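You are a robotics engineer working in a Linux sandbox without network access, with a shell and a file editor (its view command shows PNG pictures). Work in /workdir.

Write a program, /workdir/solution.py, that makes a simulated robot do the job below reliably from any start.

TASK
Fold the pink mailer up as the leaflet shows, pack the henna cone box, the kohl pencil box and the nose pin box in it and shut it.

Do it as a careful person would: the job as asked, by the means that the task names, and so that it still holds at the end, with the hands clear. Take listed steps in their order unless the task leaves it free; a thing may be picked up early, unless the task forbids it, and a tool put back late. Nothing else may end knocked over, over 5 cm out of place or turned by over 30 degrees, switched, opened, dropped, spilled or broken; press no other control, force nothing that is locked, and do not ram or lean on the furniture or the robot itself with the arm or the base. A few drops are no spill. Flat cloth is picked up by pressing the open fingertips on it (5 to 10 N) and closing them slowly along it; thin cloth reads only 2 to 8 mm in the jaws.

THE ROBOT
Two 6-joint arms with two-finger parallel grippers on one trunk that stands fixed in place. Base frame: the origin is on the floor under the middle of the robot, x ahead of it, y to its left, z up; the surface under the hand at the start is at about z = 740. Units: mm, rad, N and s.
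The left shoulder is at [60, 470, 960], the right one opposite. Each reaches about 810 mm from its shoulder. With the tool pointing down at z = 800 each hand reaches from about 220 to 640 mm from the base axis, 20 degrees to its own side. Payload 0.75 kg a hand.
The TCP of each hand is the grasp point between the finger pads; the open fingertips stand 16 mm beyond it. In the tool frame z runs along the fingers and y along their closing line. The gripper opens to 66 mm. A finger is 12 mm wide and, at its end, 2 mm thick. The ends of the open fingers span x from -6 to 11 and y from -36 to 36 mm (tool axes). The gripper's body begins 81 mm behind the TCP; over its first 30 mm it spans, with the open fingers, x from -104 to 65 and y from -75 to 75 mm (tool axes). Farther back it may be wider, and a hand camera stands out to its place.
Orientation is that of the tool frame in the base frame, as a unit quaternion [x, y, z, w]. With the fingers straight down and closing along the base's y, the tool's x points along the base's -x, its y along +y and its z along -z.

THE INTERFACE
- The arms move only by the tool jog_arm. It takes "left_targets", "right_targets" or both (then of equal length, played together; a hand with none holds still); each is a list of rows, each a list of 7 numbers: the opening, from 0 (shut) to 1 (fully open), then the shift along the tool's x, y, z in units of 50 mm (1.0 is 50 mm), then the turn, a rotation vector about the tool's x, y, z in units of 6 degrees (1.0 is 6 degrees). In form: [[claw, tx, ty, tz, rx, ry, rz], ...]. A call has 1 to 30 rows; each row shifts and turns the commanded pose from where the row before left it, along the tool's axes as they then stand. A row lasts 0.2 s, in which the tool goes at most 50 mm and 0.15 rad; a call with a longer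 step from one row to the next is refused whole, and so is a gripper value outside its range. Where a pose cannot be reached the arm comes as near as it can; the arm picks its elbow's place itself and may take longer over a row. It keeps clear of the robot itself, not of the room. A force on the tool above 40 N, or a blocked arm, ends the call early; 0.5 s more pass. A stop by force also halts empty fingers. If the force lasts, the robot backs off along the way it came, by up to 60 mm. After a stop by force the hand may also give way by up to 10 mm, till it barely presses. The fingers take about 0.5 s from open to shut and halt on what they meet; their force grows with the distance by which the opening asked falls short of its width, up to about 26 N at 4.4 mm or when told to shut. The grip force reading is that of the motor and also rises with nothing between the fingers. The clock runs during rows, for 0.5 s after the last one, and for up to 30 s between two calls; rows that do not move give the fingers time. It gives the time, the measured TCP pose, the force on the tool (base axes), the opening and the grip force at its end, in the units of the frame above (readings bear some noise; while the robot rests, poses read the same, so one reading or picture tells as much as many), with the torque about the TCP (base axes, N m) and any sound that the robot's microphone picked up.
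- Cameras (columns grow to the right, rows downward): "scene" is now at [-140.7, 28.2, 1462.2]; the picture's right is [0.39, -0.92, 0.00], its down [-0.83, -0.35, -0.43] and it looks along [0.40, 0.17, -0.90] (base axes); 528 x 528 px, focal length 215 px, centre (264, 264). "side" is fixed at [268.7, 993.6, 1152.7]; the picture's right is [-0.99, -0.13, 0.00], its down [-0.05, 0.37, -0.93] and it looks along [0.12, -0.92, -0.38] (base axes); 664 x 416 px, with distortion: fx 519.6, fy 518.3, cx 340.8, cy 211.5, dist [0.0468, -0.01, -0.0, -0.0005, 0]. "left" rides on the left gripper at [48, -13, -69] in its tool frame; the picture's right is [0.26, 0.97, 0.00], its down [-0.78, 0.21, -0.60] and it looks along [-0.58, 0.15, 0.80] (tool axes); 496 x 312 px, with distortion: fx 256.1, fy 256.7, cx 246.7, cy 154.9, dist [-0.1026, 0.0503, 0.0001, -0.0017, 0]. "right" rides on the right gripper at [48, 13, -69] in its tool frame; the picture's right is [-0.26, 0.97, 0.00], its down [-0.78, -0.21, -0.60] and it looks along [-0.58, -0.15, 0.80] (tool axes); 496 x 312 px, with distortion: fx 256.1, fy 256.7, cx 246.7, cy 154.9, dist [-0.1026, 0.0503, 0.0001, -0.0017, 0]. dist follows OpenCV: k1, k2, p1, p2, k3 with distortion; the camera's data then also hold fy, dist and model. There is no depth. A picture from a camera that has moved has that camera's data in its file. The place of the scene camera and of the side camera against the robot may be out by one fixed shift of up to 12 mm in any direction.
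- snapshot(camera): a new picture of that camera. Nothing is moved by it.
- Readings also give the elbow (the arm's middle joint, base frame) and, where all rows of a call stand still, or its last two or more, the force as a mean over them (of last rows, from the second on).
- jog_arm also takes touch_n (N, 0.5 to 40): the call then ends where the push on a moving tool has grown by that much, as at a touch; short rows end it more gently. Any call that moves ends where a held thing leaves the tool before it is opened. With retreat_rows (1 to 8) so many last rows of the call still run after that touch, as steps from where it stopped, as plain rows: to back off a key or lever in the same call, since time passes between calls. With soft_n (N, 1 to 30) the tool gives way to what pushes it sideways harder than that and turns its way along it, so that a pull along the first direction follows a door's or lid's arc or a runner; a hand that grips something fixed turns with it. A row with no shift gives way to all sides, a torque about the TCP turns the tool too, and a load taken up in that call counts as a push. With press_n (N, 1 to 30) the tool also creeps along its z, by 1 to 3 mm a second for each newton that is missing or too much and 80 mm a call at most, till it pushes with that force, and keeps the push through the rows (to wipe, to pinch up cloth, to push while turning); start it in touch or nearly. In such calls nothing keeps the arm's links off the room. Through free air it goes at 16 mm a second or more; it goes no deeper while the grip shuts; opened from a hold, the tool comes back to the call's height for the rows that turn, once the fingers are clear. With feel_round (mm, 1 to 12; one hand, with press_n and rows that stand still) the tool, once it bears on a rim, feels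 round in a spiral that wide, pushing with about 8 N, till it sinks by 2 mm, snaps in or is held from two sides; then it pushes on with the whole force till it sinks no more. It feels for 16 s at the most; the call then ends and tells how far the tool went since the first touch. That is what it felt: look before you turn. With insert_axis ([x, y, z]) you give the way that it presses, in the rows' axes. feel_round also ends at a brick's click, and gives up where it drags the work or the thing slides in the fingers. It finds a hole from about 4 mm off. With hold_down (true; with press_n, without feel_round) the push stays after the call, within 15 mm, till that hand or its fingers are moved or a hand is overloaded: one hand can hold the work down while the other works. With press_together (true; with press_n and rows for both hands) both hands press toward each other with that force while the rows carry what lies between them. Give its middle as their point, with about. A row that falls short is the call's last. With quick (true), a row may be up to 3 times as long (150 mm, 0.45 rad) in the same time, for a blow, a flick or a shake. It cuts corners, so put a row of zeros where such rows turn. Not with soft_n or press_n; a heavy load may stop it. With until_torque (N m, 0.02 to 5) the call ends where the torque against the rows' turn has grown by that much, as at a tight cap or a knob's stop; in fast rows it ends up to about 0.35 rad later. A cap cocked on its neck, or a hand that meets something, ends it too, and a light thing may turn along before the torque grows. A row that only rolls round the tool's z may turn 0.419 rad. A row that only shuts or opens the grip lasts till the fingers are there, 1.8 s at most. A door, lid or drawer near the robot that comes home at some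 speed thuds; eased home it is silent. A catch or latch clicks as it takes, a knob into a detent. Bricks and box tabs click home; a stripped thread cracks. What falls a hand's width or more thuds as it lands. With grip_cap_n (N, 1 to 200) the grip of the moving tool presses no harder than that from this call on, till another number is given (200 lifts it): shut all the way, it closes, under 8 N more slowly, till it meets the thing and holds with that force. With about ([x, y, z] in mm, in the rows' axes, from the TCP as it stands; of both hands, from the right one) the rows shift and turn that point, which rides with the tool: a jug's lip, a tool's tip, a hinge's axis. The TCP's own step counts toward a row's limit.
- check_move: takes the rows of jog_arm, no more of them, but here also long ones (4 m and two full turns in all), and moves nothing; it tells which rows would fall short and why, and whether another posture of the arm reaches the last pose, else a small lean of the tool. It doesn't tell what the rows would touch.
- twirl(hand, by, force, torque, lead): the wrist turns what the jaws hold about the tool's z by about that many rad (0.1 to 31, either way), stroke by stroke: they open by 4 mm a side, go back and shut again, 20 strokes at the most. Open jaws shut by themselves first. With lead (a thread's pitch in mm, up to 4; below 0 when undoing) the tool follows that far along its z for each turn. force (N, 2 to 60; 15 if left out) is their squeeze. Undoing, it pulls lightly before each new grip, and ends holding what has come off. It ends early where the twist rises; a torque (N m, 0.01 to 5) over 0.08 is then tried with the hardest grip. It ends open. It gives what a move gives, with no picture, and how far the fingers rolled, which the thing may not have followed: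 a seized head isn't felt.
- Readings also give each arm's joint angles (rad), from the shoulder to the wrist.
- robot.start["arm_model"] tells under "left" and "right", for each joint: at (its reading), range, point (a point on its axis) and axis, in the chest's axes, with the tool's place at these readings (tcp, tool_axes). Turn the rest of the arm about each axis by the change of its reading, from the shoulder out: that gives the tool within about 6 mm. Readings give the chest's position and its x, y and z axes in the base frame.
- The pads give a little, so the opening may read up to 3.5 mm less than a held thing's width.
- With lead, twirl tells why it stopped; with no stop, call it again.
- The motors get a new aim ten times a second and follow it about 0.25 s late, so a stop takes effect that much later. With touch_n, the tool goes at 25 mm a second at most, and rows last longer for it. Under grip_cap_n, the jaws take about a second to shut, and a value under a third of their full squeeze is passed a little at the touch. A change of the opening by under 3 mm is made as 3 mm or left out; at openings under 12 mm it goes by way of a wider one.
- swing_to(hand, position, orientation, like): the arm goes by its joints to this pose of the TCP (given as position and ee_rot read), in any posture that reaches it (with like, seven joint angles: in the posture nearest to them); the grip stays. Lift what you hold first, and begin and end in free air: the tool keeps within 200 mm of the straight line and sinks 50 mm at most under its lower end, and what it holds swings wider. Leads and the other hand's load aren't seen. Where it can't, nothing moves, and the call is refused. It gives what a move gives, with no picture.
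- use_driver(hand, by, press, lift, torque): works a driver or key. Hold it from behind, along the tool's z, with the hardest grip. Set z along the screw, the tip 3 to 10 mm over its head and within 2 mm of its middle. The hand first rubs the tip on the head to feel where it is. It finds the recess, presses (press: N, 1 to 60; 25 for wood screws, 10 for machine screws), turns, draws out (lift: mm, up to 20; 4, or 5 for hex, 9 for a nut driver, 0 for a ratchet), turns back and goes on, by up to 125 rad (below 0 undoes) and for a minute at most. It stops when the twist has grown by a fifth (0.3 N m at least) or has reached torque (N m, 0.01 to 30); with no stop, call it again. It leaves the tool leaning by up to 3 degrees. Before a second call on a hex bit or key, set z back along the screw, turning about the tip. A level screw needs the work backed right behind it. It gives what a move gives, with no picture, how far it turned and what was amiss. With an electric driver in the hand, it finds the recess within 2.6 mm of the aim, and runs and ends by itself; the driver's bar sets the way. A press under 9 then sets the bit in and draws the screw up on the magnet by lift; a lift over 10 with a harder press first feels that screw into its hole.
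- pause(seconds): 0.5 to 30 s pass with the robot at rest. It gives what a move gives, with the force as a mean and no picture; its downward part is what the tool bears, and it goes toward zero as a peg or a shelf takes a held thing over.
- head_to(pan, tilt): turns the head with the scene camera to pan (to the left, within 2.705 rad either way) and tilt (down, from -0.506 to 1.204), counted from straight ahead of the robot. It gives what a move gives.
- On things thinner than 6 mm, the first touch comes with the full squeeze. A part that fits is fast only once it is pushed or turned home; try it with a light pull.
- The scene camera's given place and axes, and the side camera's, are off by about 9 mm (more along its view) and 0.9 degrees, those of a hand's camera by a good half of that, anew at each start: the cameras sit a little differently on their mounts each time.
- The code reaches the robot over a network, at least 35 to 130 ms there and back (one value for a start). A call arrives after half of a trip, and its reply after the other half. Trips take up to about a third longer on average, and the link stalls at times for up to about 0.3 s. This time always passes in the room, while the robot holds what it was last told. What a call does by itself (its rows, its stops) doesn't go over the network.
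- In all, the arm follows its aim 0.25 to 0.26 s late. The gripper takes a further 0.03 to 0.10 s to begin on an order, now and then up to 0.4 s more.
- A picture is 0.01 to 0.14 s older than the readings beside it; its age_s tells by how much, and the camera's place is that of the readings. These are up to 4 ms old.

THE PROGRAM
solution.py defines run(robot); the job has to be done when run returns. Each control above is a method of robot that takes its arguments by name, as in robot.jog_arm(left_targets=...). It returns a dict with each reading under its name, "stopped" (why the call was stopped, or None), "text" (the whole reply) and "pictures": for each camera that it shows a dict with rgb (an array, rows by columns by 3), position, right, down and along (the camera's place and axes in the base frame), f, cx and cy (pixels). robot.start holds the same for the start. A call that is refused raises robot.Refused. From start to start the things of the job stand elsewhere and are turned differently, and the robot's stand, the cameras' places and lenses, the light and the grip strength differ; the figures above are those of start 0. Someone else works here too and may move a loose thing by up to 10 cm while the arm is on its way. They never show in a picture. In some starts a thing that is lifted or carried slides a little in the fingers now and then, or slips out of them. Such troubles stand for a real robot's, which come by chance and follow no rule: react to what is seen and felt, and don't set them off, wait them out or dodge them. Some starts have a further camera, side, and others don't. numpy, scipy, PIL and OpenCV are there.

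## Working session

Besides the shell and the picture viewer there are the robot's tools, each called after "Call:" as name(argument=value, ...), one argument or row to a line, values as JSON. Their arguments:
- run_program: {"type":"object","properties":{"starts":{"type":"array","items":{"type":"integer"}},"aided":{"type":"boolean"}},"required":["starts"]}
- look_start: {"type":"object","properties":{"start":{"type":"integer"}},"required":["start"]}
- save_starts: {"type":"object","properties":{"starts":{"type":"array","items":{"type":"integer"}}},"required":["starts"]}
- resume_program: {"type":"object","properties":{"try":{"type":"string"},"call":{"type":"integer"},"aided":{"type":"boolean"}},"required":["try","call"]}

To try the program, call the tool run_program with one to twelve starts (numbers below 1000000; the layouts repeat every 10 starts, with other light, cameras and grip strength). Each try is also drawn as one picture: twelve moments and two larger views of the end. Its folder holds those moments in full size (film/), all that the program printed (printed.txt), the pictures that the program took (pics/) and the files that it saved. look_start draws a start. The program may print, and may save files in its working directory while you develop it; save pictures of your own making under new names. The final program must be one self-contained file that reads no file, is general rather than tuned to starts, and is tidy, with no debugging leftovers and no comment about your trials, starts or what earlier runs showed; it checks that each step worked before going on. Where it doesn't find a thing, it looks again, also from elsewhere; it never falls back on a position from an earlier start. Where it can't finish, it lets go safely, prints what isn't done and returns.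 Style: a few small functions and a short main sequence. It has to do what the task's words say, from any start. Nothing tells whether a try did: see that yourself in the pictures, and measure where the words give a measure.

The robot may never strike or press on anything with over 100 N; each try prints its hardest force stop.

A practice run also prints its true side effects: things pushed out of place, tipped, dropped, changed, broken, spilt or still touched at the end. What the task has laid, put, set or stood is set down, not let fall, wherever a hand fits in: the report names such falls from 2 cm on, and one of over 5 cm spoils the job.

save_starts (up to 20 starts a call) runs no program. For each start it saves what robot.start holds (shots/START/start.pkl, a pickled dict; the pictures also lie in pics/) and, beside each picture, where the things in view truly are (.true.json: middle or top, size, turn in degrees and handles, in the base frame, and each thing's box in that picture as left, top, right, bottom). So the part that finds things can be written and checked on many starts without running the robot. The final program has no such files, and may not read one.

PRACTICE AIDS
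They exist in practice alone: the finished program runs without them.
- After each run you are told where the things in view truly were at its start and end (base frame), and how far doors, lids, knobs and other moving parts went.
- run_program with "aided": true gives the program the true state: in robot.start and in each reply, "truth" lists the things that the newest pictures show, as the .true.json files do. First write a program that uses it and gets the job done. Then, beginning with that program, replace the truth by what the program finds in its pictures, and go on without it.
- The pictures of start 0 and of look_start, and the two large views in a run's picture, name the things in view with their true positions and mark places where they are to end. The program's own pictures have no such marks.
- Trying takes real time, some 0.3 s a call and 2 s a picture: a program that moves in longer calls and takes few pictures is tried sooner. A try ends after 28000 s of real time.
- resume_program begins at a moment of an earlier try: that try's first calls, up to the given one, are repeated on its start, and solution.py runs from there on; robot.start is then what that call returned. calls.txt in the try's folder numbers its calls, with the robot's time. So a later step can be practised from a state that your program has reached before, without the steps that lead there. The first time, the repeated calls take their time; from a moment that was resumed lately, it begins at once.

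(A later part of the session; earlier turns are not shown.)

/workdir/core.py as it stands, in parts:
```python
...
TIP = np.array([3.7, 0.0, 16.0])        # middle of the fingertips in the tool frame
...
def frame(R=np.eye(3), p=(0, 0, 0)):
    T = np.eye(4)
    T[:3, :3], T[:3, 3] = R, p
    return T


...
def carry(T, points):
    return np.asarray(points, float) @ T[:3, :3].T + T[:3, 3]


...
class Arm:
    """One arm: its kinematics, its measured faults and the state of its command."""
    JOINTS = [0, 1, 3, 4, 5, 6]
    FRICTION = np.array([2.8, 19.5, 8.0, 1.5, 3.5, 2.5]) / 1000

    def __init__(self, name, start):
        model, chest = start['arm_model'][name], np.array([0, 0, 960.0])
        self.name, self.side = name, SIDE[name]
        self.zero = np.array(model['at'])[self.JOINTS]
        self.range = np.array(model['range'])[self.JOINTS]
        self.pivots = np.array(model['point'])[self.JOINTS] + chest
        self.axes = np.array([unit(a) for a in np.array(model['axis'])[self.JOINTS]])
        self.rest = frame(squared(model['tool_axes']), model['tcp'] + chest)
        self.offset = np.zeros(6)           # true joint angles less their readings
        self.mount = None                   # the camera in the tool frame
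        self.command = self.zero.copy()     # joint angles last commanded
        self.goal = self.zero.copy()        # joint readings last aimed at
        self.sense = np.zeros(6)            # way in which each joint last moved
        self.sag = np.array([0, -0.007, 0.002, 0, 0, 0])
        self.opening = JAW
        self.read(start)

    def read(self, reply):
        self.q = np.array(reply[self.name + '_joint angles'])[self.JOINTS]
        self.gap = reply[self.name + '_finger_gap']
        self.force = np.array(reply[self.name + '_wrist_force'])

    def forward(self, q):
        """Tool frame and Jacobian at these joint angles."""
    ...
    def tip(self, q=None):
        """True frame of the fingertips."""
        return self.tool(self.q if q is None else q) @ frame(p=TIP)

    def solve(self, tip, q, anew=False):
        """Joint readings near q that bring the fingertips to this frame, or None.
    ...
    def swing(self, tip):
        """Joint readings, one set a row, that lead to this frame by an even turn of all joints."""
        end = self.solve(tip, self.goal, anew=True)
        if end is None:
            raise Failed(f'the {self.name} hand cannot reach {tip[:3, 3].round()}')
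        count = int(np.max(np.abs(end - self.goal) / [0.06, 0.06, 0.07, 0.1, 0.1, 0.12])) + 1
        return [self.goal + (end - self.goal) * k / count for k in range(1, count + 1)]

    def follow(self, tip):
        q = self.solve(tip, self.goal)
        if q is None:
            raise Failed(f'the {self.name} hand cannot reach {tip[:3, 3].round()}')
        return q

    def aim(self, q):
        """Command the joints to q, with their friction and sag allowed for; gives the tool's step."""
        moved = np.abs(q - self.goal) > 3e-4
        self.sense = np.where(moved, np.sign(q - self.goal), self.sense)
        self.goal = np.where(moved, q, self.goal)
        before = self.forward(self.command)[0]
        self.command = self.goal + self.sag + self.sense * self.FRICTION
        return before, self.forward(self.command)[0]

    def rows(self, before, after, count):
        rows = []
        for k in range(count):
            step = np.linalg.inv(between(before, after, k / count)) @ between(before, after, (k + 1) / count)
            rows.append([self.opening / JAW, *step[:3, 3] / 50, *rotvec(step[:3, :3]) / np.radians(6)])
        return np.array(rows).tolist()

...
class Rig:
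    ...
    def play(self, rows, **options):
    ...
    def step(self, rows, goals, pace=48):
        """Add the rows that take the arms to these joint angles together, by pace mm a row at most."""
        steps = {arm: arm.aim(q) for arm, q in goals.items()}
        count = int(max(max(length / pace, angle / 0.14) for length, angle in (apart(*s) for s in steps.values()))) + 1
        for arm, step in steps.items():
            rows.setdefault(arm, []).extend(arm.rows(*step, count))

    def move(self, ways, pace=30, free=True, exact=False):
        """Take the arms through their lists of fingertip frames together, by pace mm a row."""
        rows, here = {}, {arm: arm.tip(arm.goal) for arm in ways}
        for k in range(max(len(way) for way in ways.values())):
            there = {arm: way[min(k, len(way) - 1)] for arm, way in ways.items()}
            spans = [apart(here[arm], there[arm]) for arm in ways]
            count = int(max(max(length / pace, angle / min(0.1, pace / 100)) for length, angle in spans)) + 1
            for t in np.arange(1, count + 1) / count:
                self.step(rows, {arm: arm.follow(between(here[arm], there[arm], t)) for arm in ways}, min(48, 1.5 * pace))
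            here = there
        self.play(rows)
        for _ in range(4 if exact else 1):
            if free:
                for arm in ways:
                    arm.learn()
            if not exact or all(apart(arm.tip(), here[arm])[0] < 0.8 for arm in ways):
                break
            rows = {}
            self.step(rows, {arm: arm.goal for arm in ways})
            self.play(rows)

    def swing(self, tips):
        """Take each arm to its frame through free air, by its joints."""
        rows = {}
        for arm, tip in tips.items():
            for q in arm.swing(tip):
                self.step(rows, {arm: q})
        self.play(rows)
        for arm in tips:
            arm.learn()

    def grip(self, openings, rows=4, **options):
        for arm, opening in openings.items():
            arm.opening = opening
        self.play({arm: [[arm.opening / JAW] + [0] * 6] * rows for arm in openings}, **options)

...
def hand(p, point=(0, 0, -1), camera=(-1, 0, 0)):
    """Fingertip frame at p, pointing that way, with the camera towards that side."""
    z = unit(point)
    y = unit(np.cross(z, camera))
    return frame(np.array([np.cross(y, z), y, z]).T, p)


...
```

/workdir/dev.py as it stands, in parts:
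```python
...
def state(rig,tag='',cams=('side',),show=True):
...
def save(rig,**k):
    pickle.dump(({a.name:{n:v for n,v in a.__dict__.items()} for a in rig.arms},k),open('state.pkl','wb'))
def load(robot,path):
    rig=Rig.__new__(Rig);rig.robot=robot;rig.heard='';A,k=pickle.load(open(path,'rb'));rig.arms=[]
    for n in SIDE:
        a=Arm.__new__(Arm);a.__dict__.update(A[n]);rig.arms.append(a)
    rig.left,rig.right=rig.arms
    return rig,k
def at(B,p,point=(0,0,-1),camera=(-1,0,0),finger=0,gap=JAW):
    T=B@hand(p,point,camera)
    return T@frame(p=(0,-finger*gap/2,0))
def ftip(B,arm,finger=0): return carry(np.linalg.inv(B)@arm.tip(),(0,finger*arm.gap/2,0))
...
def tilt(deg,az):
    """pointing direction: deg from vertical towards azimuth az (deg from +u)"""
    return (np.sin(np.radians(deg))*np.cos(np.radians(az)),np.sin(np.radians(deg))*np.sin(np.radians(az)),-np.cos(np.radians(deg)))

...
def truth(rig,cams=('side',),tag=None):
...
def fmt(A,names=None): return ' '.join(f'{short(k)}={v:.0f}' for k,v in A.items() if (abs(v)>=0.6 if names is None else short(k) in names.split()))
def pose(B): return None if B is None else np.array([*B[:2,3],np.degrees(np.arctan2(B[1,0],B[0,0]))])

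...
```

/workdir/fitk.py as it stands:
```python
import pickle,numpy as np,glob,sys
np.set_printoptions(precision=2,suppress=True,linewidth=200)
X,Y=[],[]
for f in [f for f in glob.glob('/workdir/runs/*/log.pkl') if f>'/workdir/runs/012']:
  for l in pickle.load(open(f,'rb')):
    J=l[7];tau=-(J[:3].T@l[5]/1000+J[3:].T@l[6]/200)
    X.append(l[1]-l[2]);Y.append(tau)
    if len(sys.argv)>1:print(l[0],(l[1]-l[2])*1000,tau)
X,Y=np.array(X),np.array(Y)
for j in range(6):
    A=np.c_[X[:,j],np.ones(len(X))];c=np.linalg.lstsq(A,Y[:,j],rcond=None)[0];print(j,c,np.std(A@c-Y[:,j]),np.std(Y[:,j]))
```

```bash
cd /workdir && cat > solution.py <<'E'
import sys; sys.path.insert(0,'/workdir')
from dev import *
def run(robot):
    rig,k=load(robot,'/workdir/runs/006_start16/state.pkl');L,R=rig.arms;B=k['B']
    rig.grip({L:0})
    P=lambda w:hand((400,340,740+w),tilt(20,-90))
    rig.swing({L:P(60)});rig.move({L:[P(12)]},exact=True)
    def raw(d,**o):
        before=L.forward(L.command)[0];after=frame(before[:3,:3],before[:3,3]+d)
        L.command=L.solve(after@frame(p=TIP),L.command) if not L.offset.any() else None
        rig.play({L:L.rows(before,after,2)},**o)
    off=L.offset;L.offset=np.zeros(6)
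    def show(t): 
        L.offset=off;print(t,L.tip()[:3,3]-(400,340,740),L.force);L.offset=np.zeros(6)
    for i in range(30):
        raw((0,0,-2));show('down')
        if L.force[2]>15:break
    for d in ((3,0,0),(3,0,0),(-6,0,0),(-3,0,0),(-3,0,0),(6,0,0),(0,3,0),(0,3,0),(0,-6,0),(0,-3,0),(0,-3,0),(0,6,0),(0,0,3),(0,0,3),(0,0,3),(0,0,3),(0,0,3),(0,0,3),(0,0,3),(0,0,3),(0,0,3)):
        raw(d);show(d)
    r=robot.jog_arm(left_targets=[[0]*7]*15,press_n=6);print(r['text']);L.read(r);show('press')
    r=robot.jog_arm(left_targets=[[0]*7]*3);L.read(r);show('after')
    r=robot.jog_arm(left_targets=[[0,0,0,-0.1,0,0,0]]*3);L.read(r);show('back15')
    r=robot.jog_arm(left_targets=[[0,0,0,0.03,0,0,0]]*25,touch_n=3);print(r['text'][:300]);L.read(r);show('touch')
E
```

```text
(no output)
```

Call:
resume_program(
  try="006_start16",
  call=27,
)

```text
start 16: the program ran to its end; ended at 105 s after 42 calls; force stops 0; side effects: none; picture: runs/013_start16/film.png
truly, at the start (base frame, mm): pink mailer middle [330.0, 42.0, 741.0], turned -94.0 degrees; henna cone box middle [614.0, 385.0, 749.0], turned -178.0 degrees; pink mailer inside top [334.0, 42.0, 743.0], turned -94.0 degrees; kohl pencil box middle [559.0, -178.0, 748.0], turned -93.0 degrees; nose pin box middle [668.0, -114.0, 749.0], turned 90.0 degrees; pink mailer left outer wall middle [339.0, 172.0, 741.0], turned to -0.0 degrees (shut 90.0, open 0.0); pink mailer left wall top middle [341.0, 207.0, 741.0], turned to 0.0 degrees (shut 90.0, open 0.0); pink mailer left front ear middle [252.0, 168.0, 741.0], turned to -0.0 degrees (shut 90.0, open 0.0); pink mailer left inner wall middle [343.0, 241.0, 741.0], turned to 0.0 degrees (shut 90.0, open 0.0); pink mailer left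 back ear middle [424.0, 157.0, 741.0], turned to 0.0 degrees (shut 90.0, open 0.0); pink mailer front wall middle [243.0, 48.0, 741.0], turned to -0.0 degrees (shut 90.0, open 0.0); pink mailer right outer wall middle [322.0, -87.0, 741.0], turned to -0.0 degrees (shut 90.0, open 0.0); pink mailer right front ear middle [236.0, -72.0, 741.0], turned to -0.0 degrees (shut 90.0, open 0.0); pink mailer right wall top middle [320.0, -122.0, 741.0], turned to 0.0 degrees (shut 90.0, open 0.0); pink mailer right inner wall middle [317.0, -156.0, 741.0], turned to 0.0 degrees (shut 90.0, open 0.0); pink mailer back wall middle [418.0, 37.0, 741.0], turned to -0.0 degrees (shut 90.0, open 0.0)
truly, at the end (base frame, mm): pink mailer middle [330.0, 42.0, 741.0], turned -94.0 degrees; henna cone box middle [614.0, 385.0, 749.0], turned -178.0 degrees; pink mailer inside top [334.0, 42.0, 743.0], turned -94.0 degrees; kohl pencil box middle [559.0, -178.0, 748.0], turned -93.0 degrees; nose pin box middle [668.0, -114.0, 749.0], turned 90.0 degrees; pink mailer left inner wall middle [343.0, 241.0, 741.0], turned to 0.0 degrees (shut 90.0, open 0.0); pink mailer left wall top middle [341.0, 207.0, 741.0], turned to 0.0 degrees (shut 90.0, open 0.0); pink mailer left outer wall middle [339.0, 172.0, 741.0], turned to -0.0 degrees (shut 90.0, open 0.0); pink mailer left back ear middle [424.0, 157.0, 741.0], turned to 0.0 degrees (shut 90.0, open 0.0); pink mailer left lid wing middle [512.0, 141.0, 741.0], turned to 0.0 degrees (shut 90.0, open 0.0); pink mailer left front ear middle [252.0, 168.0, 741.0], turned to -0.0 degrees (shut 90.0, open 0.0); scrap tray middle [423.0, -320.0, 751.0], turned -90.0 degrees; pink mailer back wall middle [418.0, 37.0, 741.0], turned to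 -0.0 degrees (shut 90.0, open 0.0); pink mailer right inner wall middle [317.0, -156.0, 741.0], turned to 0.0 degrees (shut 90.0, open 0.0); pierced copper dome middle [543.0, -350.0, 769.0], turned 90.0 degrees; pink mailer lid middle [504.0, 31.0, 741.0], turned to -0.0 degrees (shut 90.0, open 0.0)
truly, parts that move: pink mailer left outer wall turns from 90 (shut) to 0 (open) degrees: -0 at the start, -0 to -0 on the way, -0 at the end; pink mailer left wall top turns from 90 (shut) to 0 (open) degrees: 0 at the start, 0 to 0 on the way, 0 at the end; pink mailer left front ear turns from 90 (shut) to 0 (open) degrees: -0 at the start, -0 to -0 on the way, -0 at the end; pink mailer left inner wall turns from 90 (shut) to 0 (open) degrees: 0 at the start, 0 to 0 on the way, 0 at the end; pink mailer left back ear turns from 90 (shut) to 0 (open) degrees: 0 at the start, 0 to 0 on the way, 0 at the end; pink mailer front wall turns from 90 (shut) to 0 (open) degrees: -0 at the start, -0 to -0 on the way, -0 at the end; pink mailer right outer wall turns from 90 (shut) to 0 (open) degrees: -0 at the start, -0 to -0 on the way, -0 at the end; pink mailer right front ear turns from 90 (shut) to 0 (open) degrees: -0 at the start, -0 to -0 on the way, -0 at the end
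1 6.8] [-3.5  1.   1.5]
down [ 1.8 -0.1  6.4] [-1.4  1.3  1.5]
down [2.2 0.4 4.5] [-1.5  0.7  1.6]
down [2.1 0.6 2. ] [-2.2  0.4  2.4]
down [2.  0.6 1.3] [-4.   1.9  5.3]
down [2.2 0.2 1.5] [-7.1  3.3 11.4]
down [2.6 0.5 1.6] [-10.8   5.6  18.5]
(3, 0, 0) [3.1 0.8 1.6] [-15.8   6.7  22.2]
(3, 0, 0) [2.4 0.4 1.1] [-20.9   8.6  25.5]
(-6, 0, 0) [3.3 0.4 1.5] [-9.2  6.9 27.1]
(-3, 0, 0) [2.6 0.6 1.1] [-5.5  6.5 24.8]
(-3, 0, 0) [2.8 0.5 1.4] [-1.5  4.2 21.3]
(6, 0, 0) [2.3 0.9 1. ] [-10.8   3.3  17.8]
(0, 3, 0) [1.9 0.7 1.1] [-9.3  0.5 16.4]
(0, 3, 0) [2.  0.4 1.2] [-7.3 -2.5 13.8]
(0, -6, 0) [2.7 0.8 1.3] [-8.5  3.2 16.3]
(0, -3, 0) [2.2 0.5 1.2] [-10.2   7.3  19.6]
(0, -3, 0) [3.  0.7 1.4] [-11.4  10.6  22.1]
(0, 6, 0) [3.  0.7 1.4] [-10.9   5.8  19.1]
(0, 0, 3) [2.6 0.6 1.4] [-6.2  4.  18.2]
(0, 0, 3) [2.  0.8 1.4] [-3.3  0.6  7.3]
(0, 0, 3) [1.8 0.5 1.4] [ 0.9 -1.3  2.4]
(0, 0, 3) [1.6 0.7 1.6] [ 2.7 -1.4  1.4]
(0, 0, 3) [-1.   1.3  1.4] [ 1.9  0.1 -1.5]
(0, 0, 3) [-2.8  1.5  2.1] [ 0.7 -0.7 -3. ]
(0, 0, 3) [-2.5  1.5  4.5] [ 1.3 -0.1 -3.5]
(0, 0, 3) [-2.7  1.4  6.7] [ 1.8  0.3 -3.2]
(0, 0, 3) [-1.9  0.5 11.6] [ 2.9  0.  -3.3]
clock: 99.7
left_position: [404.2, 342.4, 754.6]
left_ee_rot: [-0.015, 0.986, -0.166, 0.002]
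left_wrist_force: [-0.3, -0.2, 4.1]
left_mean force: [-3.0, 2.17, 4.66]
left_wrist_torque: [0.01, -0.05, 0.0]
left_finger_gap: 0.0
left_grip_force: 15.8
left_joint angles: [0.18, 0.478, 0.0, 2.11, 0.63, 0.576, -0.328]
left_elbow: [248.0, 435.9, 1199.0]
right_position: [333.2, -331.3, 998.4]
right_ee_rot: [0.001, 1.0, 0.004, 0.006]
right_wrist_force: [4.1, 2.5, -0.4]
right_mean force: [3.87, 2.27, 0.53]
right_wrist_torque: [0.0, -0.08, -0.02]
right_finger_gap: 66.0
right_grip_force: 0.2
right_joint angles: [0.469, -0.161, 0.0, 1.958, 0.002, 1.33, 0.468]
right_elbow: [70.0, -464.9, 1265.9]
left joints allow a turn about the tool's z of: [2.618, -3.316]
chest position: [0.1, -0.0, 960.1]
chest axes: [[1.0, 0.0, 0.0001], [0.0, 1.0, 0.0001], [-0.0001, -0.0001, 1.0]]
head pan, tilt: [0.0, 1.0]
press [ 1.4 -6.9  2. ] [-0.3 -0.2  4.1]
after [ 1.4 -6.9  2. ] [-1.7  0.1  3.8]
back15 [-2.9 -2.8  7. ] [ 2.  -0.5 -3.3]
clock: 105.4
left_position: [404.6, 342.3, 754.5]
left_ee_rot: [-0.017, 0.986, -0.166, 0.002]
left_wrist_force: [1.5, -0.3, 2.9]
left_wrist_torque: [-0.07, 0.07, -0.04]
left_finger_gap: 0.0
left_grip_force: 15.2
left_joint angles: [0.18, 0.478, 0.0, 2.11, 0.628, 0.574, -0.323]
left_elbow: [248.1, 43
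touch [ 1.7 -6.5  1.8] [ 1.5 -0.3  2.9]
```

```bash
cd /workdir && python3 fitk.py v | tail -n 42 | cut -c6-; head -n 12 runs/013_start16/printed.txt
```

```text
[ -2.11   9.97  -1.78 -16.44 -11.54  10.76] [-0.21  0.3  -0.69  0.09 -0.57  0.04]
[ -2.1   13.92  -2.24 -13.5  -15.04   9.9 ] [ 0.12  0.89 -1.14  0.18 -0.89 -0.  ]
[ -2.1   19.89  -2.73 -12.5  -19.5    9.99] [ 0.22  2.3  -1.67  0.27 -1.56 -0.03]
[ -0.1   25.87  -3.28 -10.44 -23.93   7.02] [ 0.52  4.04 -2.24  0.43 -2.26  0.02]
[  0.55  29.05 -11.2  -15.1  -23.07  13.48] [ 0.42  4.34 -3.87  0.54 -3.15 -0.08]
[ -0.77  29.26 -16.18 -13.62 -29.17  10.84] [ 0.51  4.41 -5.72  0.8  -4.08 -0.14]
[  2.88  21.83   2.8  -12.53 -31.98  12.09] [ 1.04  7.2  -0.41  0.27 -2.37  0.06]
[  4.23  18.65   7.72 -14.87 -29.84  11.62] [ 1.34  7.12  0.84  0.12 -1.67  0.06]
[  4.6   17.52  12.59 -18.07 -24.67  11.04] [ 1.11  6.85  2.29 -0.21 -0.87  0.01]
[  1.86  25.8   -8.17 -21.72 -17.99  14.25] [-0.13  3.88 -2.18  0.11 -2.34 -0.1 ]
[ -6.66  24.98  -6.29 -22.47 -18.34   6.48] [-0.96  3.86 -1.49 -0.12 -2.18 -0.03]
[-15.19  24.2   -4.5  -26.32 -16.65   3.78] [-1.68  3.46 -0.8  -0.48 -1.94 -0.09]
[  1.89  25.75  -6.07 -19.65 -20.03  14.2 ] [ 0.05  3.85 -1.38  0.1  -1.91 -0.03]
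[  8.4   26.57  -7.96 -14.9  -21.68  18.98] [ 1.18  4.43 -1.99  0.51 -2.12 -0.  ]
[ 16.89  27.43  -7.95 -11.24 -23.28  19.83] [ 2.14  4.9  -2.4   0.82 -2.26  0.01]
[ -0.1   25.7   -3.97 -12.53 -20.08   9.09] [ 0.63  4.21 -2.22  0.42 -2.26 -0.02]
[ -0.1   16.72  -3.14 -20.17 -15.45  18.1 ] [ 0.52  4.97 -0.12  0.12 -1.47  0.05]
[ -0.1    7.77  -2.42 -23.67 -10.74  15.97] [-0.14  1.96 -0.24 -0.11 -0.71 -0.04]
[ -2.1   -1.13  -0.8  -26.04  -4.94  14.73] [-0.25  1.2   1.   -0.34  0.12 -0.05]
[ -2.1   -9.99   1.72 -26.28  -2.05  16.37] [-0.05  1.22  1.64 -0.38  0.51 -0.06]
[ -2.1  -18.81   2.13 -21.38  -5.08  15.89] [ 0.31 -0.03  0.7  -0.05  0.52 -0.01]
[ -2.1  -25.58   2.43 -19.35  -7.03  14.28] [-0.11 -0.83 -0.06 -0.01  0.25 -0.01]
[ -2.1  -27.3    2.64 -21.19  -4.9   15.56] [ 0.18 -0.9   0.07  0.01  0.41 -0.03]
[ -2.1  -29.97   2.73 -22.9   -3.7   16.72] [ 0.37 -0.72  0.3   0.06  0.53 -0.02]
[ -4.1  -24.59   2.73 -22.48  -4.41  13.77] [ 0.41 -0.52  0.79 -0.03  0.73 -0.02]
 [  3.6   -9.84  -0.6  -13.98   4.69   9.4 ] [ 0.09 -0.04  1.29  0.02  1.    0.  ]
 [  2.17  20.34 -15.44   3.26 -11.94  -1.55] [ 0.23  0.67 -1.02  0.05 -0.67 -0.03]
[-1.72 12.91 -6.62 -2.29 -5.24 -4.47] [-0.23  0.   -1.36  0.26 -0.85  0.04]
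 [  0.1   12.97  -5.98   6.85 -13.53  -5.62] [-0.15  0.2  -1.12  0.03 -0.65  0.01]
 [-1.37  5.95  0.92  3.99 -2.6  -7.05] [0.34 0.64 0.52 0.03 0.14 0.03]
 [-2.84 -1.07  2.52 -0.37  1.32 -3.47] [-0.02  0.58  1.1  -0.03  0.36  0.01]
 [-4.31 -8.1   0.62 -2.22  5.24 -0.39] [-0.14 -0.29  0.61 -0.08  0.25 -0.03]
 [ -5.78 -15.12   0.22   9.92   4.16 -14.32] [ 0.2  -0.2   0.32 -0.03  0.23 -0.03]
 [ -3.78  28.41  -1.1   10.63  -5.25 -17.36] [-0.44  5.54  1.25 -0.09 -0.13  0.  ]
[-4.01 16.19  8.04  1.31  0.34 -8.92] [-0.04  0.81  0.61 -0.09 -0.23  0.  ]
[ -4.86  23.63  -1.04  26.93  -3.3  -42.44] [ 0.16  3.35 -5.18  0.72 -1.28 -0.36]
.33  0.26] 0.35011597469122474 0.583926832135849
2.16   0.89] 1.5928550464894549 2.3115610800312094
8.93  -0.26] 1.0803555232046762 1.5503188819833313
58 0.18] 0.25154650725106226 0.26212630000237547
.76  0.35] 0.6073071200273974 1.104725704592329
.6  -0.04] 0.057176323973116075 0.06435411746408362
down [-0.1 -0.6 10.4] [-1.4  0.5  0.2]
down [ 0.9  0.  10.4] [-2.3  0.2  2.8]
down [ 1.7 -0.1  9.8] [-1.9  0.   1.1]
down [0.7 0.1 6.8] [-3.5  1.   1.5]
down [ 1.8 -0.1  6.4] [-1.4  1.3  1.5]
down [2.2 0.4 4.5] [-1.5  0.7  1.6]
down [2.1 0.6 2. ] [-2.2  0.4  2.4]
down [2.  0.6 1.3] [-4.   1.9  5.3]
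down [2.2 0.2 1.5] [-7.1  3.3 11.4]
down [2.6 0.5 1.6] [-10.8   5.6  18.5]
(3, 0, 0) [3.1 0.8 1.6] [-15.8   6.7  22.2]
(3, 0, 0) [2.4 0.4 1.1] [-20.9   8.6  25.5]
```

```bash
cd /workdir && cat > t4.py <<'E'
from dev import *
rig,k=load(None,'runs/006_start16/state.pkl');L=rig.left
q=np.array([0.18,0.478,2.11,0.63,0.576,-0.328])
T,J=L.forward(q);tip=carry(T,TIP);Jp=J[:3]+np.cross(J[3:].T/200,tip-T[:3,3]).T
for K in ([110,290,330,50,150,15],[110,300,330,80,160,15],[43,265,227,10,37,10]):
    C=Jp@np.diag(1/np.array(K)/1000)@Jp.T;print(np.linalg.inv(C).round(2).tolist())
E
python3 t4.py
```

```text
[[1.5, -0.51, -1.48], [-0.51, 0.95, 0.76], [-1.48, 0.76, 3.32]]
[[1.58, -0.57, -1.56], [-0.57, 1.03, 0.79], [-1.56, 0.79, 3.45]]
[[0.56, -0.2, -0.61], [-0.2, 0.35, 0.41], [-0.61, 0.41, 2.11]]
```

```bash
cd /workdir && python3 - <<'E'
s=open('core.py').read()
s=s.replace("""    FRICTION = np.array([2.8, 19.5, 8.0, 1.5, 3.5, 2.5]) / 1000
""","""    FRICTION = np.array([2.8, 19.5, 8.0, 1.5, 3.5, 2.5]) / 1000
    STIFFNESS = np.array([110, 300, 330, 80, 160, 15]) * 1000.0
""")
s=s.replace("""    def aim(self, q):""","""    def pressing(self, tip, force, point=None):
        \"\"\"The frame to aim at so that the fingers, held up at this frame, push with that force.\"\"\"
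        q = self.follow(tip)
        tool, J = self.forward(q + self.offset)
        lever = (tip[:3, 3] if point is None else point) - tool[:3, 3]
        return self.tip(q + J.T @ np.r_[force, np.cross(lever, force) / 200] / self.STIFFNESS)

    def aim(self, q):""")
open('core.py','w').write(s)
E
cat > solution.py <<'E'
import sys; sys.path.insert(0,'/workdir')
from dev import *
def run(robot):
    rig,k=load(robot,'/workdir/runs/006_start16/state.pkl');L,R=rig.arms;B=k['B']
    rig.grip({R:20})
    pin=lambda w:at(B,(0,-10,w),(0.2,0.6,-1),(-1,0.3,0))
    rig.swing({R:pin(60),L:at(B,(0,240,60),tilt(30,-90),finger=1)})
    rig.move({R:[pin(12)]},exact=True);rig.move({R:[pin(5),R.pressing(pin(5),(0,0,-15))]},pace=3,free=False);print('pin',ftip(B,R),R.force)
    def lift(u,hinge,r,t,names,push=7,pace=1.5):
        Bt,A=truth(rig,('side','left'));B=Bt@frame(p=(-3.6,-1,0));print(pose(Bt))
        def sc(v,w,f=(0,0,0)): return L.pressing(at(B,(u,v,w),tilt(t,-90),finger=1),B[:3,:3]@f,carry(B,(u,v,w)))
        def arc(a): 
            c,s=np.cos(np.radians(a)),np.sin(np.radians(a));return sc(hinge+r*c,w0+r*s,(0,-push*c,-push*s))
        rig.move({L:[sc(hinge+r+5,40),sc(hinge+r+5,8)]},exact=True);rig.move({L:[sc(hinge+r+5,2),sc(hinge+r+5,2,(0,0,-5))]},pace=2,free=False)
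        w0=ftip(B,L,1)[2];print('down',ftip(B,L,1),L.force)
        rig.move({L:[sc(hinge+r+5,w0,(0,0,-1)),sc(hinge+r,w0,(0,0,-1)),sc(hinge+r,w0,(0,-push,-1))]},pace=2,free=False);print('tilt',t,ftip(B,L,1),L.force)
        for a0,a1 in ((0,3),(3,6),(6,15),(15,30),(30,48)):
            rig.move({L:[arc(a) for a in range(a0+3,a1+1,3)]},pace=pace,free=False)
            print('  ',a1,ftip(B,L,1),L.force,fmt(truth(rig)[1],names))
        rig.move({L:[sc(hinge+r,r)]},pace=10,free=False);Bt,A=truth(rig);print('rel',fmt(A,names),pose(Bt))
    lift(0,168,62.2,45,'Lo Lt Li')
    lift(-82,94.9,52.8,30,'front Lfe')
    lift(82,94.9,52.8,60,'back Lbe')
    save(rig,B=B)
E
```

```text
(no output)
```

Call:
resume_program(
  try="006_start16",
  call=27,
  aided=true,
)

```text
start 16: the program ran to its end; ended at 149 s after 72 calls; force stops 0; side effects: eid box is still touched; picture: runs/014_start16/film.png
truly, at the start (base frame, mm): pink mailer middle [330.0, 42.0, 741.0], turned -94.0 degrees; henna cone box middle [614.0, 385.0, 749.0], turned -178.0 degrees; pink mailer inside top [334.0, 42.0, 743.0], turned -94.0 degrees; kohl pencil box middle [559.0, -178.0, 748.0], turned -93.0 degrees; nose pin box middle [668.0, -114.0, 749.0], turned 90.0 degrees; pink mailer left outer wall middle [339.0, 172.0, 741.0], turned to -0.0 degrees (shut 90.0, open 0.0); pink mailer left wall top middle [341.0, 207.0, 741.0], turned to 0.0 degrees (shut 90.0, open 0.0); pink mailer left front ear middle [252.0, 168.0, 741.0], turned to -0.0 degrees (shut 90.0, open 0.0); pink mailer left inner wall middle [343.0, 241.0, 741.0], turned to 0.0 degrees (shut 90.0, open 0.0); pink mailer left back ear middle [424.0, 157.0, 741.0], turned to 0.0 degrees (shut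 90.0, open 0.0); pink mailer front wall middle [243.0, 48.0, 741.0], turned to -0.0 degrees (shut 90.0, open 0.0); pink mailer right outer wall middle [322.0, -87.0, 741.0], turned to -0.0 degrees (shut 90.0, open 0.0); pink mailer right front ear middle [236.0, -72.0, 741.0], turned to -0.0 degrees (shut 90.0, open 0.0); pink mailer right wall top middle [320.0, -122.0, 741.0], turned to 0.0 degrees (shut 90.0, open 0.0); pink mailer right inner wall middle [317.0, -156.0, 741.0], turned to 0.0 degrees (shut 90.0, open 0.0); pink mailer back wall middle [418.0, 37.0, 741.0], turned to -0.0 degrees (shut 90.0, open 0.0)
truly, at the end (base frame, mm): pink mailer middle [332.0, 42.0, 741.0], turned -94.0 degrees; henna cone box middle [614.0, 385.0, 749.0], turned -178.0 degrees; pink mailer inside top [336.0, 41.0, 743.0], turned -94.0 degrees; kohl pencil box middle [559.0, -178.0, 748.0], turned -93.0 degrees; nose pin box middle [668.0, -114.0, 749.0], turned 90.0 degrees; pink mailer front wall middle [244.0, 47.0, 742.0], turned to 0.0 degrees (shut 90.0, open 0.0); pink mailer left back ear middle [426.0, 156.0, 742.0], turned to -0.0 degrees (shut 90.0, open 0.0); pink mailer back wall middle [420.0, 36.0, 742.0], turned to 0.0 degrees (shut 90.0, open 0.0); pink mailer right outer wall middle [323.0, -88.0, 742.0], turned to 0.0 degrees (shut 90.0, open 0.0); pink mailer left wall top middle [343.0, 206.0, 742.0], turned to -0.0 degrees (shut 90.0, open 0.0); pink mailer left outer wall middle [340.0, 171.0, 742.0], turned to 0.0 degrees (shut 90.0, open 0.0); pink mailer left inner wall middle [345.0, 240.0, 742.0], turned to -0.0 degrees (shut 90.0, open 0.0); pink mailer right front ear middle [237.0, -72.0, 742.0], turned to 0.0 degrees (shut 90.0, open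 0.0); pink mailer right back ear middle [410.0, -84.0, 742.0], turned to 0.0 degrees (shut 90.0, open 0.0); pink mailer left lid wing middle [513.0, 140.0, 742.0], turned to 0.0 degrees (shut 90.0, open 0.0); pink mailer right wall top middle [321.0, -123.0, 742.0], turned to -0.0 degrees (shut 90.0, open 0.0)
truly, parts that move: pink mailer left outer wall turns from 90 (shut) to 0 (open) degrees: -0 at the start, -0 to -0 on the way, 0 at the end; pink mailer left wall top turns from 90 (shut) to 0 (open) degrees: 0 at the start, 0 to 0 on the way, -0 at the end; pink mailer left front ear turns from 90 (shut) to 0 (open) degrees: -0 at the start, -0 to -0 on the way, -0 at the end; pink mailer left inner wall turns from 90 (shut) to 0 (open) degrees: 0 at the start, 0 to 0 on the way, -0 at the end; pink mailer left back ear turns from 90 (shut) to 0 (open) degrees: 0 at the start, 0 to 9.5 on the way, -0 at the end; pink mailer front wall turns from 90 (shut) to 0 (open) degrees: -0 at the start, -0 to -0 on the way, 0 at the end; pink mailer right outer wall turns from 90 (shut) to 0 (open) degrees: -0 at the start, -0 to -0 on the way, 0 at the end; pink mailer right front ear turns from 90 (shut) to 0 (open) degrees: -0 at the start, -0 to -0 on the way, 0 at the end
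pin [  0.3 -10.5   9.2] [ 2.7  7.6 15.5]
[332.   43.   -3.6]
down [ -1.2 237.    4. ] [ 0.3 -0.7  2.2]
tilt 45 [  0.5 223.7  12.4] [-0.5  1.  -3.7]
   3 [ -1.6 223.   15.4] [ 3.5 -1.7 -4.1] Li=-0 Lt=-0 Lo=0
   6 [ -1.9 223.2  17.6] [ 2.9 -1.2 -4.4] Li=-0 Lt=-0 Lo=0
   15 [ -2.4 223.2  26.8] [ 2.9 -1.1 -3.6] Li=-0 Lt=-0 Lo=0
   30 [ -2.  216.7  40.8] [-1.9 -0.4 -3.8] Li=-0 Lt=-0 Lo=0
   48 [ -0.3 207.5  55.2] [ 1.2 -0.2 -3.2] Li=-0 Lt=-0 Lo=0
rel Li=-0 Lt=-0 Lo=0 [332.   42.7  -3.5]
[332.   42.7  -3.5]
down [-81.4 152.    1.5] [-1.   0.3  0.9]
tilt 30 [-78.3 135.9   9.5] [ 0.2  0.5 -3.5]
   3 [-78.6 135.5  12.1] [-0.1  0.1 -2.4] Lfe=-0 front=0
   6 [-79.  135.3  15. ] [-0.2  0.5 -2.7] Lfe=-0 front=0
   15 [-78.9 135.4  22.3] [-0.5 -0.3 -3.2] Lfe=-0 front=0
   30 [-78.8 131.   34. ] [-0.3  0.3 -3. ] Lfe=-0 front=0
   48 [-80.3 123.3  45. ] [ 0.8  0.4 -2.7] Lfe=-0 front=0
rel Lfe=-0 front=0 [332.   42.5  -3.5]
[332.   42.5  -3.5]
down [ 78.9 154.2   2.3] [ 5.7 -2.8  7.1]
tilt 60 [ 76.1 143.9   3.4] [ 1.   6.3 -2. ]
   3 [ 72.3 144.4   3.2] [ 3.5  2.5 -3.5] Lbe=0 back=0
   6 [ 71.4 143.7   5.4] [ 3.5  2.6 -4.5] Lbe=2 back=0
   15 [ 71.4 143.   12.7] [ 4.9  2.7 -2.1] Lbe=10 back=0
   30 [ 70.4 134.7  25.4] [ 3.1 -0.9 -3.3] Lbe=-0 back=0
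   48 [ 70.6 127.   36. ] [ 0.4  0.9 -2.8] Lbe=-0 back=0
rel Lbe=-0 back=0 [331.5  41.8  -3.7]
```

```bash
cd /workdir
python3 - <<'E'
s=open('core.py').read()
s=s.replace("""    def aim(self, q):""","""    def finely(self, q, point, target):
        \"\"\"Joint readings near q that bring a point of the fingers to the target by the waist and wrist alone.\"\"\"
        q, light = q.copy(), [0, 3, 4]
        for _ in range(8):
            tool, J = self.forward(q + self.offset)
            here = carry(tool, TIP + point)
            J = (J[:3] + np.cross(J[3:].T, here - tool[:3, 3]).T / 200)[:, light]
            q[light] += np.linalg.solve(J.T @ J + 100 * np.eye(3), J.T @ (target - here))
        return q

    def bend(self, q, point, force):
        \"\"\"How far the joints give when a point of the fingers pushes with that force.\"\"\"
        tool, J = self.forward(q + self.offset)
        return J.T @ np.r_[force, np.cross(tool[:3, :3] @ (TIP + point), force) / 200] / self.STIFFNESS

    def aim(self, q):""")
s=s.replace("""        self.command = self.goal + self.sag + self.sense * self.FRICTION""","""        self.command = self.goal + self.sag + self.sense * self.FRICTION + self.load""")
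s=s.replace("""        self.sag = np.array([0, -0.007""","""        self.load = np.zeros(6)             # what is commanded on top, to push
        self.sag = np.array([0, -0.007""")
s=s.replace("""    def swing(self, tips):""","""    def creep(self, ways, pace=2):
        \"\"\"Lead a point of each arm's fingers through (place, force) pairs while the stiff joints rest.\"\"\"
        rows = {}
        for arm in ways:
            arm.goal[1:3], arm.sense[1:3] = arm.q[1:3], 0
        for k in range(max(len(way) for _, way in ways.values())):
            goals = {}
            for arm, (point, way) in ways.items():
                place, force = way[min(k, len(way) - 1)]
                goals[arm] = arm.finely(arm.goal, point, place)
                arm.load = arm.bend(goals[arm], point, force)
            self.step(rows, goals, pace)
        self.play(rows)

    def swing(self, tips):""")
s=s.replace("""        rows, here = {}, {arm: arm.tip(arm.goal) for arm in ways}
""","""        rows, here = {}, {arm: arm.tip(arm.goal) for arm in ways}
        for arm in ways:
            arm.load = np.zeros(6)
""")
open('core.py','w').write(s)
s=open('dev.py').read()
s=s.replace("a=Arm.__new__(Arm);","a=Arm.__new__(Arm);a.load=np.zeros(6);")
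open('dev.py','w').write(s)
E
cat > solution.py <<'E'
import sys; sys.path.insert(0,'/workdir')
from dev import *
def run(robot):
    rig,k=load(robot,'/workdir/runs/006_start16/state.pkl');L,R=rig.arms;B=k['B']
    rig.grip({R:20})
    pin=lambda w:at(B,(0,-10,w),(0.2,0.6,-1),(-1,0.3,0))
    rig.swing({R:pin(60),L:at(B,(0,240,60),tilt(30,-90),finger=1)})
    rig.move({R:[pin(16)]},exact=True);rig.move({R:[pin(9),R.pressing(pin(9),(0,0,-15))]},pace=3,free=False);print('pin',ftip(B,R),R.force)
    def lift(u,hinge,r,t,names,push=7,pace=2):
        Bt,A=truth(rig,('side','left'));B=Bt@frame(p=(-3.6,-1,0));print(pose(Bt))
        sc=lambda v,w:at(B,(u,v,w),tilt(t,-90),finger=1)
        pt=np.array([0,33,0.])
        def go(way,pace=2): rig.creep({L:(pt,[(carry(B,(u,v,w)),B[:3,:3]@(0,fv,fw)) for v,w,fv,fw in way])},pace)
        def arc(a): 
            c,s=np.cos(np.radians(a)),np.sin(np.radians(a));return (hinge+r*c,w0+r*s,-push*c,-push*s)
        e=hinge+r
        rig.move({L:[sc(e+6,40),sc(e+6,9)]},exact=True);go([(e+6,2,0,0),(e+6,1,0,-4)])
        w0=ftip(B,L,1)[2];print('down',ftip(B,L,1),L.force,L.q)
        go([(e+6,w0,0,-2),(e-2,w0,0,-2),(e-2,w0,-push,-2)]);print('tilt',t,ftip(B,L,1),L.force)
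        r=ftip(B,L,1)[1]-hinge
        for a0,a1 in ((0,3),(3,6),(6,15),(15,30),(30,45),(45,54)):
            go([arc(a) for a in range(a0+3,a1+1,3)],pace)
            print('  ',a1,ftip(B,L,1),L.force,fmt(truth(rig)[1],names))
        print(L.q)
        go([(e,r,0,0)],10);Bt,A=truth(rig);print('rel',fmt(A,names),pose(Bt))
    lift(0,168,62.2,50,'Lo Lt Li')
    lift(-82,94.9,52.8,40,'front Lfe')
    lift(82,94.9,52.8,55,'back Lbe')
    save(rig,B=B)
E
```

```text
(no output)
```

Call:
resume_program(
  try="006_start16",
  call=27,
  aided=true,
)

```text
start 16: the program ran to its end; ended at 135 s after 77 calls; force stops 0; side effects: eid box is still touched; picture: runs/015_start16/film.png
truly, at the start (base frame, mm): pink mailer middle [330.0, 42.0, 741.0], turned -94.0 degrees; henna cone box middle [614.0, 385.0, 749.0], turned -178.0 degrees; pink mailer inside top [334.0, 42.0, 743.0], turned -94.0 degrees; kohl pencil box middle [559.0, -178.0, 748.0], turned -93.0 degrees; nose pin box middle [668.0, -114.0, 749.0], turned 90.0 degrees; pink mailer left outer wall middle [339.0, 172.0, 741.0], turned to -0.0 degrees (shut 90.0, open 0.0); pink mailer left wall top middle [341.0, 207.0, 741.0], turned to 0.0 degrees (shut 90.0, open 0.0); pink mailer left front ear middle [252.0, 168.0, 741.0], turned to -0.0 degrees (shut 90.0, open 0.0); pink mailer left inner wall middle [343.0, 241.0, 741.0], turned to 0.0 degrees (shut 90.0, open 0.0); pink mailer left back ear middle [424.0, 157.0, 741.0], turned to 0.0 degrees (shut 90.0, open 0.0); pink mailer front wall middle [243.0, 48.0, 741.0], turned to -0.0 degrees (shut 90.0, open 0.0); pink mailer right outer wall middle [322.0, -87.0, 741.0], turned to -0.0 degrees (shut 90.0, open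 0.0); pink mailer right front ear middle [236.0, -72.0, 741.0], turned to -0.0 degrees (shut 90.0, open 0.0); pink mailer right wall top middle [320.0, -122.0, 741.0], turned to 0.0 degrees (shut 90.0, open 0.0); pink mailer right inner wall middle [317.0, -156.0, 741.0], turned to 0.0 degrees (shut 90.0, open 0.0); pink mailer back wall middle [418.0, 37.0, 741.0], turned to -0.0 degrees (shut 90.0, open 0.0)
truly, at the end (base frame, mm): pink mailer middle [331.0, 37.0, 741.0], turned -96.0 degrees; henna cone box middle [614.0, 385.0, 749.0], turned -178.0 degrees; pink mailer inside top [335.0, 36.0, 743.0], turned -96.0 degrees; kohl pencil box middle [559.0, -178.0, 748.0], turned -93.0 degrees; nose pin box middle [668.0, -114.0, 749.0], turned 90.0 degrees; pink mailer left back ear middle [428.0, 146.0, 749.0], turned to 18.6 degrees (shut 90.0, open 0.0); pink mailer front wall middle [243.0, 45.0, 742.0], turned to 0.0 degrees (shut 90.0, open 0.0); pink mailer back wall middle [418.0, 28.0, 741.0], turned to -0.0 degrees (shut 90.0, open 0.0); pink mailer right outer wall middle [318.0, -93.0, 742.0], turned to 0.0 degrees (shut 90.0, open 0.0); pink mailer left wall top middle [347.0, 201.0, 742.0], turned to -0.0 degrees (shut 90.0, open 0.0); pink mailer left outer wall middle [343.0, 166.0, 742.0], turned to 0.0 degrees (shut 90.0, open 0.0); pink mailer left inner wall middle [350.0, 235.0, 742.0], turned to 0.0 degrees (shut 90.0, open 0.0); pink mailer right front ear middle [233.0, -74.0, 742.0], turned to 0.0 degrees (shut 90.0, open 0.0); pink mailer right back ear middle [405.0, -91.0, 742.0], turned to 0.0 degrees (shut 90.0, open 0.0); pink mailer left lid wing middle [515.0, 129.0, 742.0], turned to 0.0 degrees (shut 90.0, open 0.0); pink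 mailer right wall top middle [315.0, -128.0, 742.0], turned to -0.0 degrees (shut 90.0, open 0.0)
truly, parts that move: pink mailer left outer wall turns from 90 (shut) to 0 (open) degrees: -0 at the start, -0 to -0 on the way, 0 at the end; pink mailer left wall top turns from 90 (shut) to 0 (open) degrees: 0 at the start, 0 to 0 on the way, -0 at the end; pink mailer left front ear turns from 90 (shut) to 0 (open) degrees: -0 at the start, -0 to 0.5 on the way, 0 at the end; pink mailer left inner wall turns from 90 (shut) to 0 (open) degrees: 0 at the start, 0 to 0 on the way, 0 at the end; pink mailer left back ear turns from 90 (shut) to 0 (open) degrees: 0 at the start, 0 to 46.2 on the way, 18.6 at the end; pink mailer front wall turns from 90 (shut) to 0 (open) degrees: -0 at the start, -0 to -0 on the way, 0 at the end; pink mailer right outer wall turns from 90 (shut) to 0 (open) degrees: -0 at the start, -0 to 0.1 on the way, 0 at the end; pink mailer right front ear turns from 90 (shut) to 0 (open) degrees: -0 at the start, -0 to -0 on the way, 0 at the end
pin [ -2.2 -13.1   9.7] [ 4.1  7.1 10.6]
[330.2  41.7  -3.5]
down [ -0.2 236.5   3.3] [ 2.3  0.5 -2.2] [ 0.2  0.5  2.3  1.4  0.8 -1.1]
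tilt 50 [ -3.6 223.3   5.8] [ 3.9 -1.  -4.1]
   3 [ -3.4 218.    8.7] [ 2.5 -0.3 -3.3] Li=-0 Lt=-0 Lo=0
   6 [ -3.7 217.5  11.4] [ 2.9 -1.7 -3.4] Li=-0 Lt=-0 Lo=0
   15 [ -4.4 215.9  19.9] [ 2.4 -0.9 -3.8] Li=-0 Lt=-0 Lo=0
   30 [ -5.4 211.7  32.7] [ 2.  -1.5 -3.6] Li=-0 Lt=-0 Lo=0
   45 [ -5.2 204.6  43.8] [ 2.8 -1.  -3.5] Li=-0 Lt=-0 Lo=0
   54 [ -6.1 199.7  48.1] [ 3.4 -0.9 -3.6] Li=-0 Lt=-0 Lo=0
[ 0.2  0.4  2.4  1.5  1.  -1.1]
rel Li=-0 Lt=-0 Lo=0 [330.   41.5  -3.5]
[330.   41.5  -3.5]
down [-78.7 154.9   1.8] [ 0.7  3.1 10.4] [ 0.7  0.4  2.5  1.8  0.5 -1. ]
tilt 40 [-81.6 146.1   3. ] [0.  7.1 1. ]
   3 [-84.1 143.6   5. ] [-1.2 -0.5 -1.8] Lfe=0 front=0
   6 [-84.6 143.7   7.5] [ 0.  -0.2 -0.1] Lfe=0 front=0
   15 [-83.5 141.1  15.9] [-0.8  0.2 -0.5] Lfe=0 front=0
   30 [-84.2 137.7  27.2] [-0.3 -0.6 -1.1] Lfe=0 front=0
   45 [-82.3 130.5  37.2] [-0.6  0.3  0.3] Lfe=0 front=0
   54 [-82.9 123.8  43.6] [-0.9  0.2  1.3] Lfe=0 front=0
[ 0.6  0.4  2.5  1.8  0.8 -1. ]
rel Lfe=0 front=0 [329.5  40.2  -3.3]
[329.5  40.2  -3.3]
down [ 80.2 152.4   2.4] [0.5 0.4 5.7] [ 0.3  0.7  1.9  1.4  0.9 -0.8]
tilt 55 [ 80.6 143.5   2.8] [3.2 7.7 1.4]
   3 [ 78.6 140.2   4.5] [ 2.6 10.3 -1.8] Lbe=1 back=0
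   6 [ 78.5 139.8   6.4] [ 1.8  5.7 -0.4] Lbe=3 back=0
   15 [ 78.6 137.9  13.9] [ 3.9  5.1 -1.3] Lbe=11 back=-0
   30 [ 78.7 133.7  25.6] [0.9 7.4 1.4] Lbe=25 back=-0
   45 [ 79.1 127.4  35.2] [2.2 7.  1.5] Lbe=37 back=-0
   54 [ 79.3 122.1  41.7] [1.2 7.  4.5] Lbe=46 back=-0
[ 0.3  0.7  1.9  1.6  1.1 -0.9]
rel Lbe=19 back=-0 [330.5  36.5  -5.6]
```

```bash
cd /workdir && cat > solution.py <<'E'
import sys; sys.path.insert(0,'/workdir')
from dev import *
def run(robot):
    rig,k=load(robot,'/workdir/runs/006_start16/state.pkl');L,R=rig.arms;B=k['B']
    def lift(H,u,hinge,r,t,names,push=9,pace=2,down=5):
        s=H.side
        Bt,A=truth(rig,('side','left','scene'));B=Bt@frame(p=(-3.6,-1,0));print(pose(Bt))
        sc=lambda v,w:at(B,(u,s*v,w),tilt(t,-90*s),finger=s)
        pt=np.array([0,33*s,0.])
        def go(way,pace=2): rig.creep({H:(pt,[(carry(B,(u,s*v,w)),B[:3,:3]@(0,s*fv,fw)) for v,w,fv,fw in way])},pace)
        def arc(a): 
            c,s=np.cos(np.radians(a)),np.sin(np.radians(a));return (e0-r+r*c,w0+r*s,-push*c,-push*s)
        now=lambda:ftip(B,H,s)*(1,s,1)
        e=hinge+r
        rig.move({H:[sc(e+5,50),sc(e+5,9)]},exact=True);go([(e+5,-3,0,-down)])
        w0=now()[2];print('down',now(),H.force)
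        go([(e+5,w0,0,-down),(e-2,w0,-down*0.7,-down),(e-2,w0,-push-2,-down)]);print('tilt',t,now(),H.force)
        e0=now()[1];w0=now()[2];go([(e0,w0,-push-2,-down),(e0,w0,-push,0)]);print('   0',now(),H.force)
        for a0,a1 in ((0,6),(6,30),(30,57)):
            go([arc(a) for a in range(a0+3,a1+1,3)],pace)
            print('  ',a1,now(),H.force,fmt(truth(rig,('side','scene'))[1],names))
        go([(e,r,0,0)],10);Bt,A=truth(rig,('side','scene'));print('rel',fmt(A,names),pose(Bt))
    def pin(H):
        s=H.side;rig.grip({H:20})
        pin=lambda w:at(B,(0,10*s,w),(0.2,-0.6*s,-1),(-1,-0.3*s,0))
        rig.swing({H:pin(60)})
        rig.move({H:[pin(16)]},exact=True);rig.move({H:[pin(9),H.pressing(pin(9),(0,0,-22))]},pace=3,free=False);print('pin',ftip(B,H),H.force)
    pin(R);rig.swing({L:at(B,(0,240,60),tilt(30,-90),finger=1)})
    lift(L,0,168,62.2,45,'Lo Lt Li')
    lift(L,-82,94.9,52.8,45,'front Lfe')
    lift(L,82,94.9,52.8,45,'back Lbe')
    lift(L,187,86.9,53.8,45,'back lid Lw')
    rig.move({R:[at(B,(0,-10,100),(0.2,0.6,-1),(-1,0.3,0))]});rig.grip({R:66});rig.swing({R:at(B,(0,-240,60),tilt(30,90),finger=-1)});rig.move({L:[at(B,(50,140,140),tilt(30,-90))]})
    pin(L)
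    lift(R,0,168,62.2,45,'Ro Rt Ri')
    lift(R,-82,94.9,52.8,45,'front Rfe')
    lift(R,82,94.9,52.8,45,'back Rbe')
    save(rig,B=B)
E
```

```text
(no output)
```

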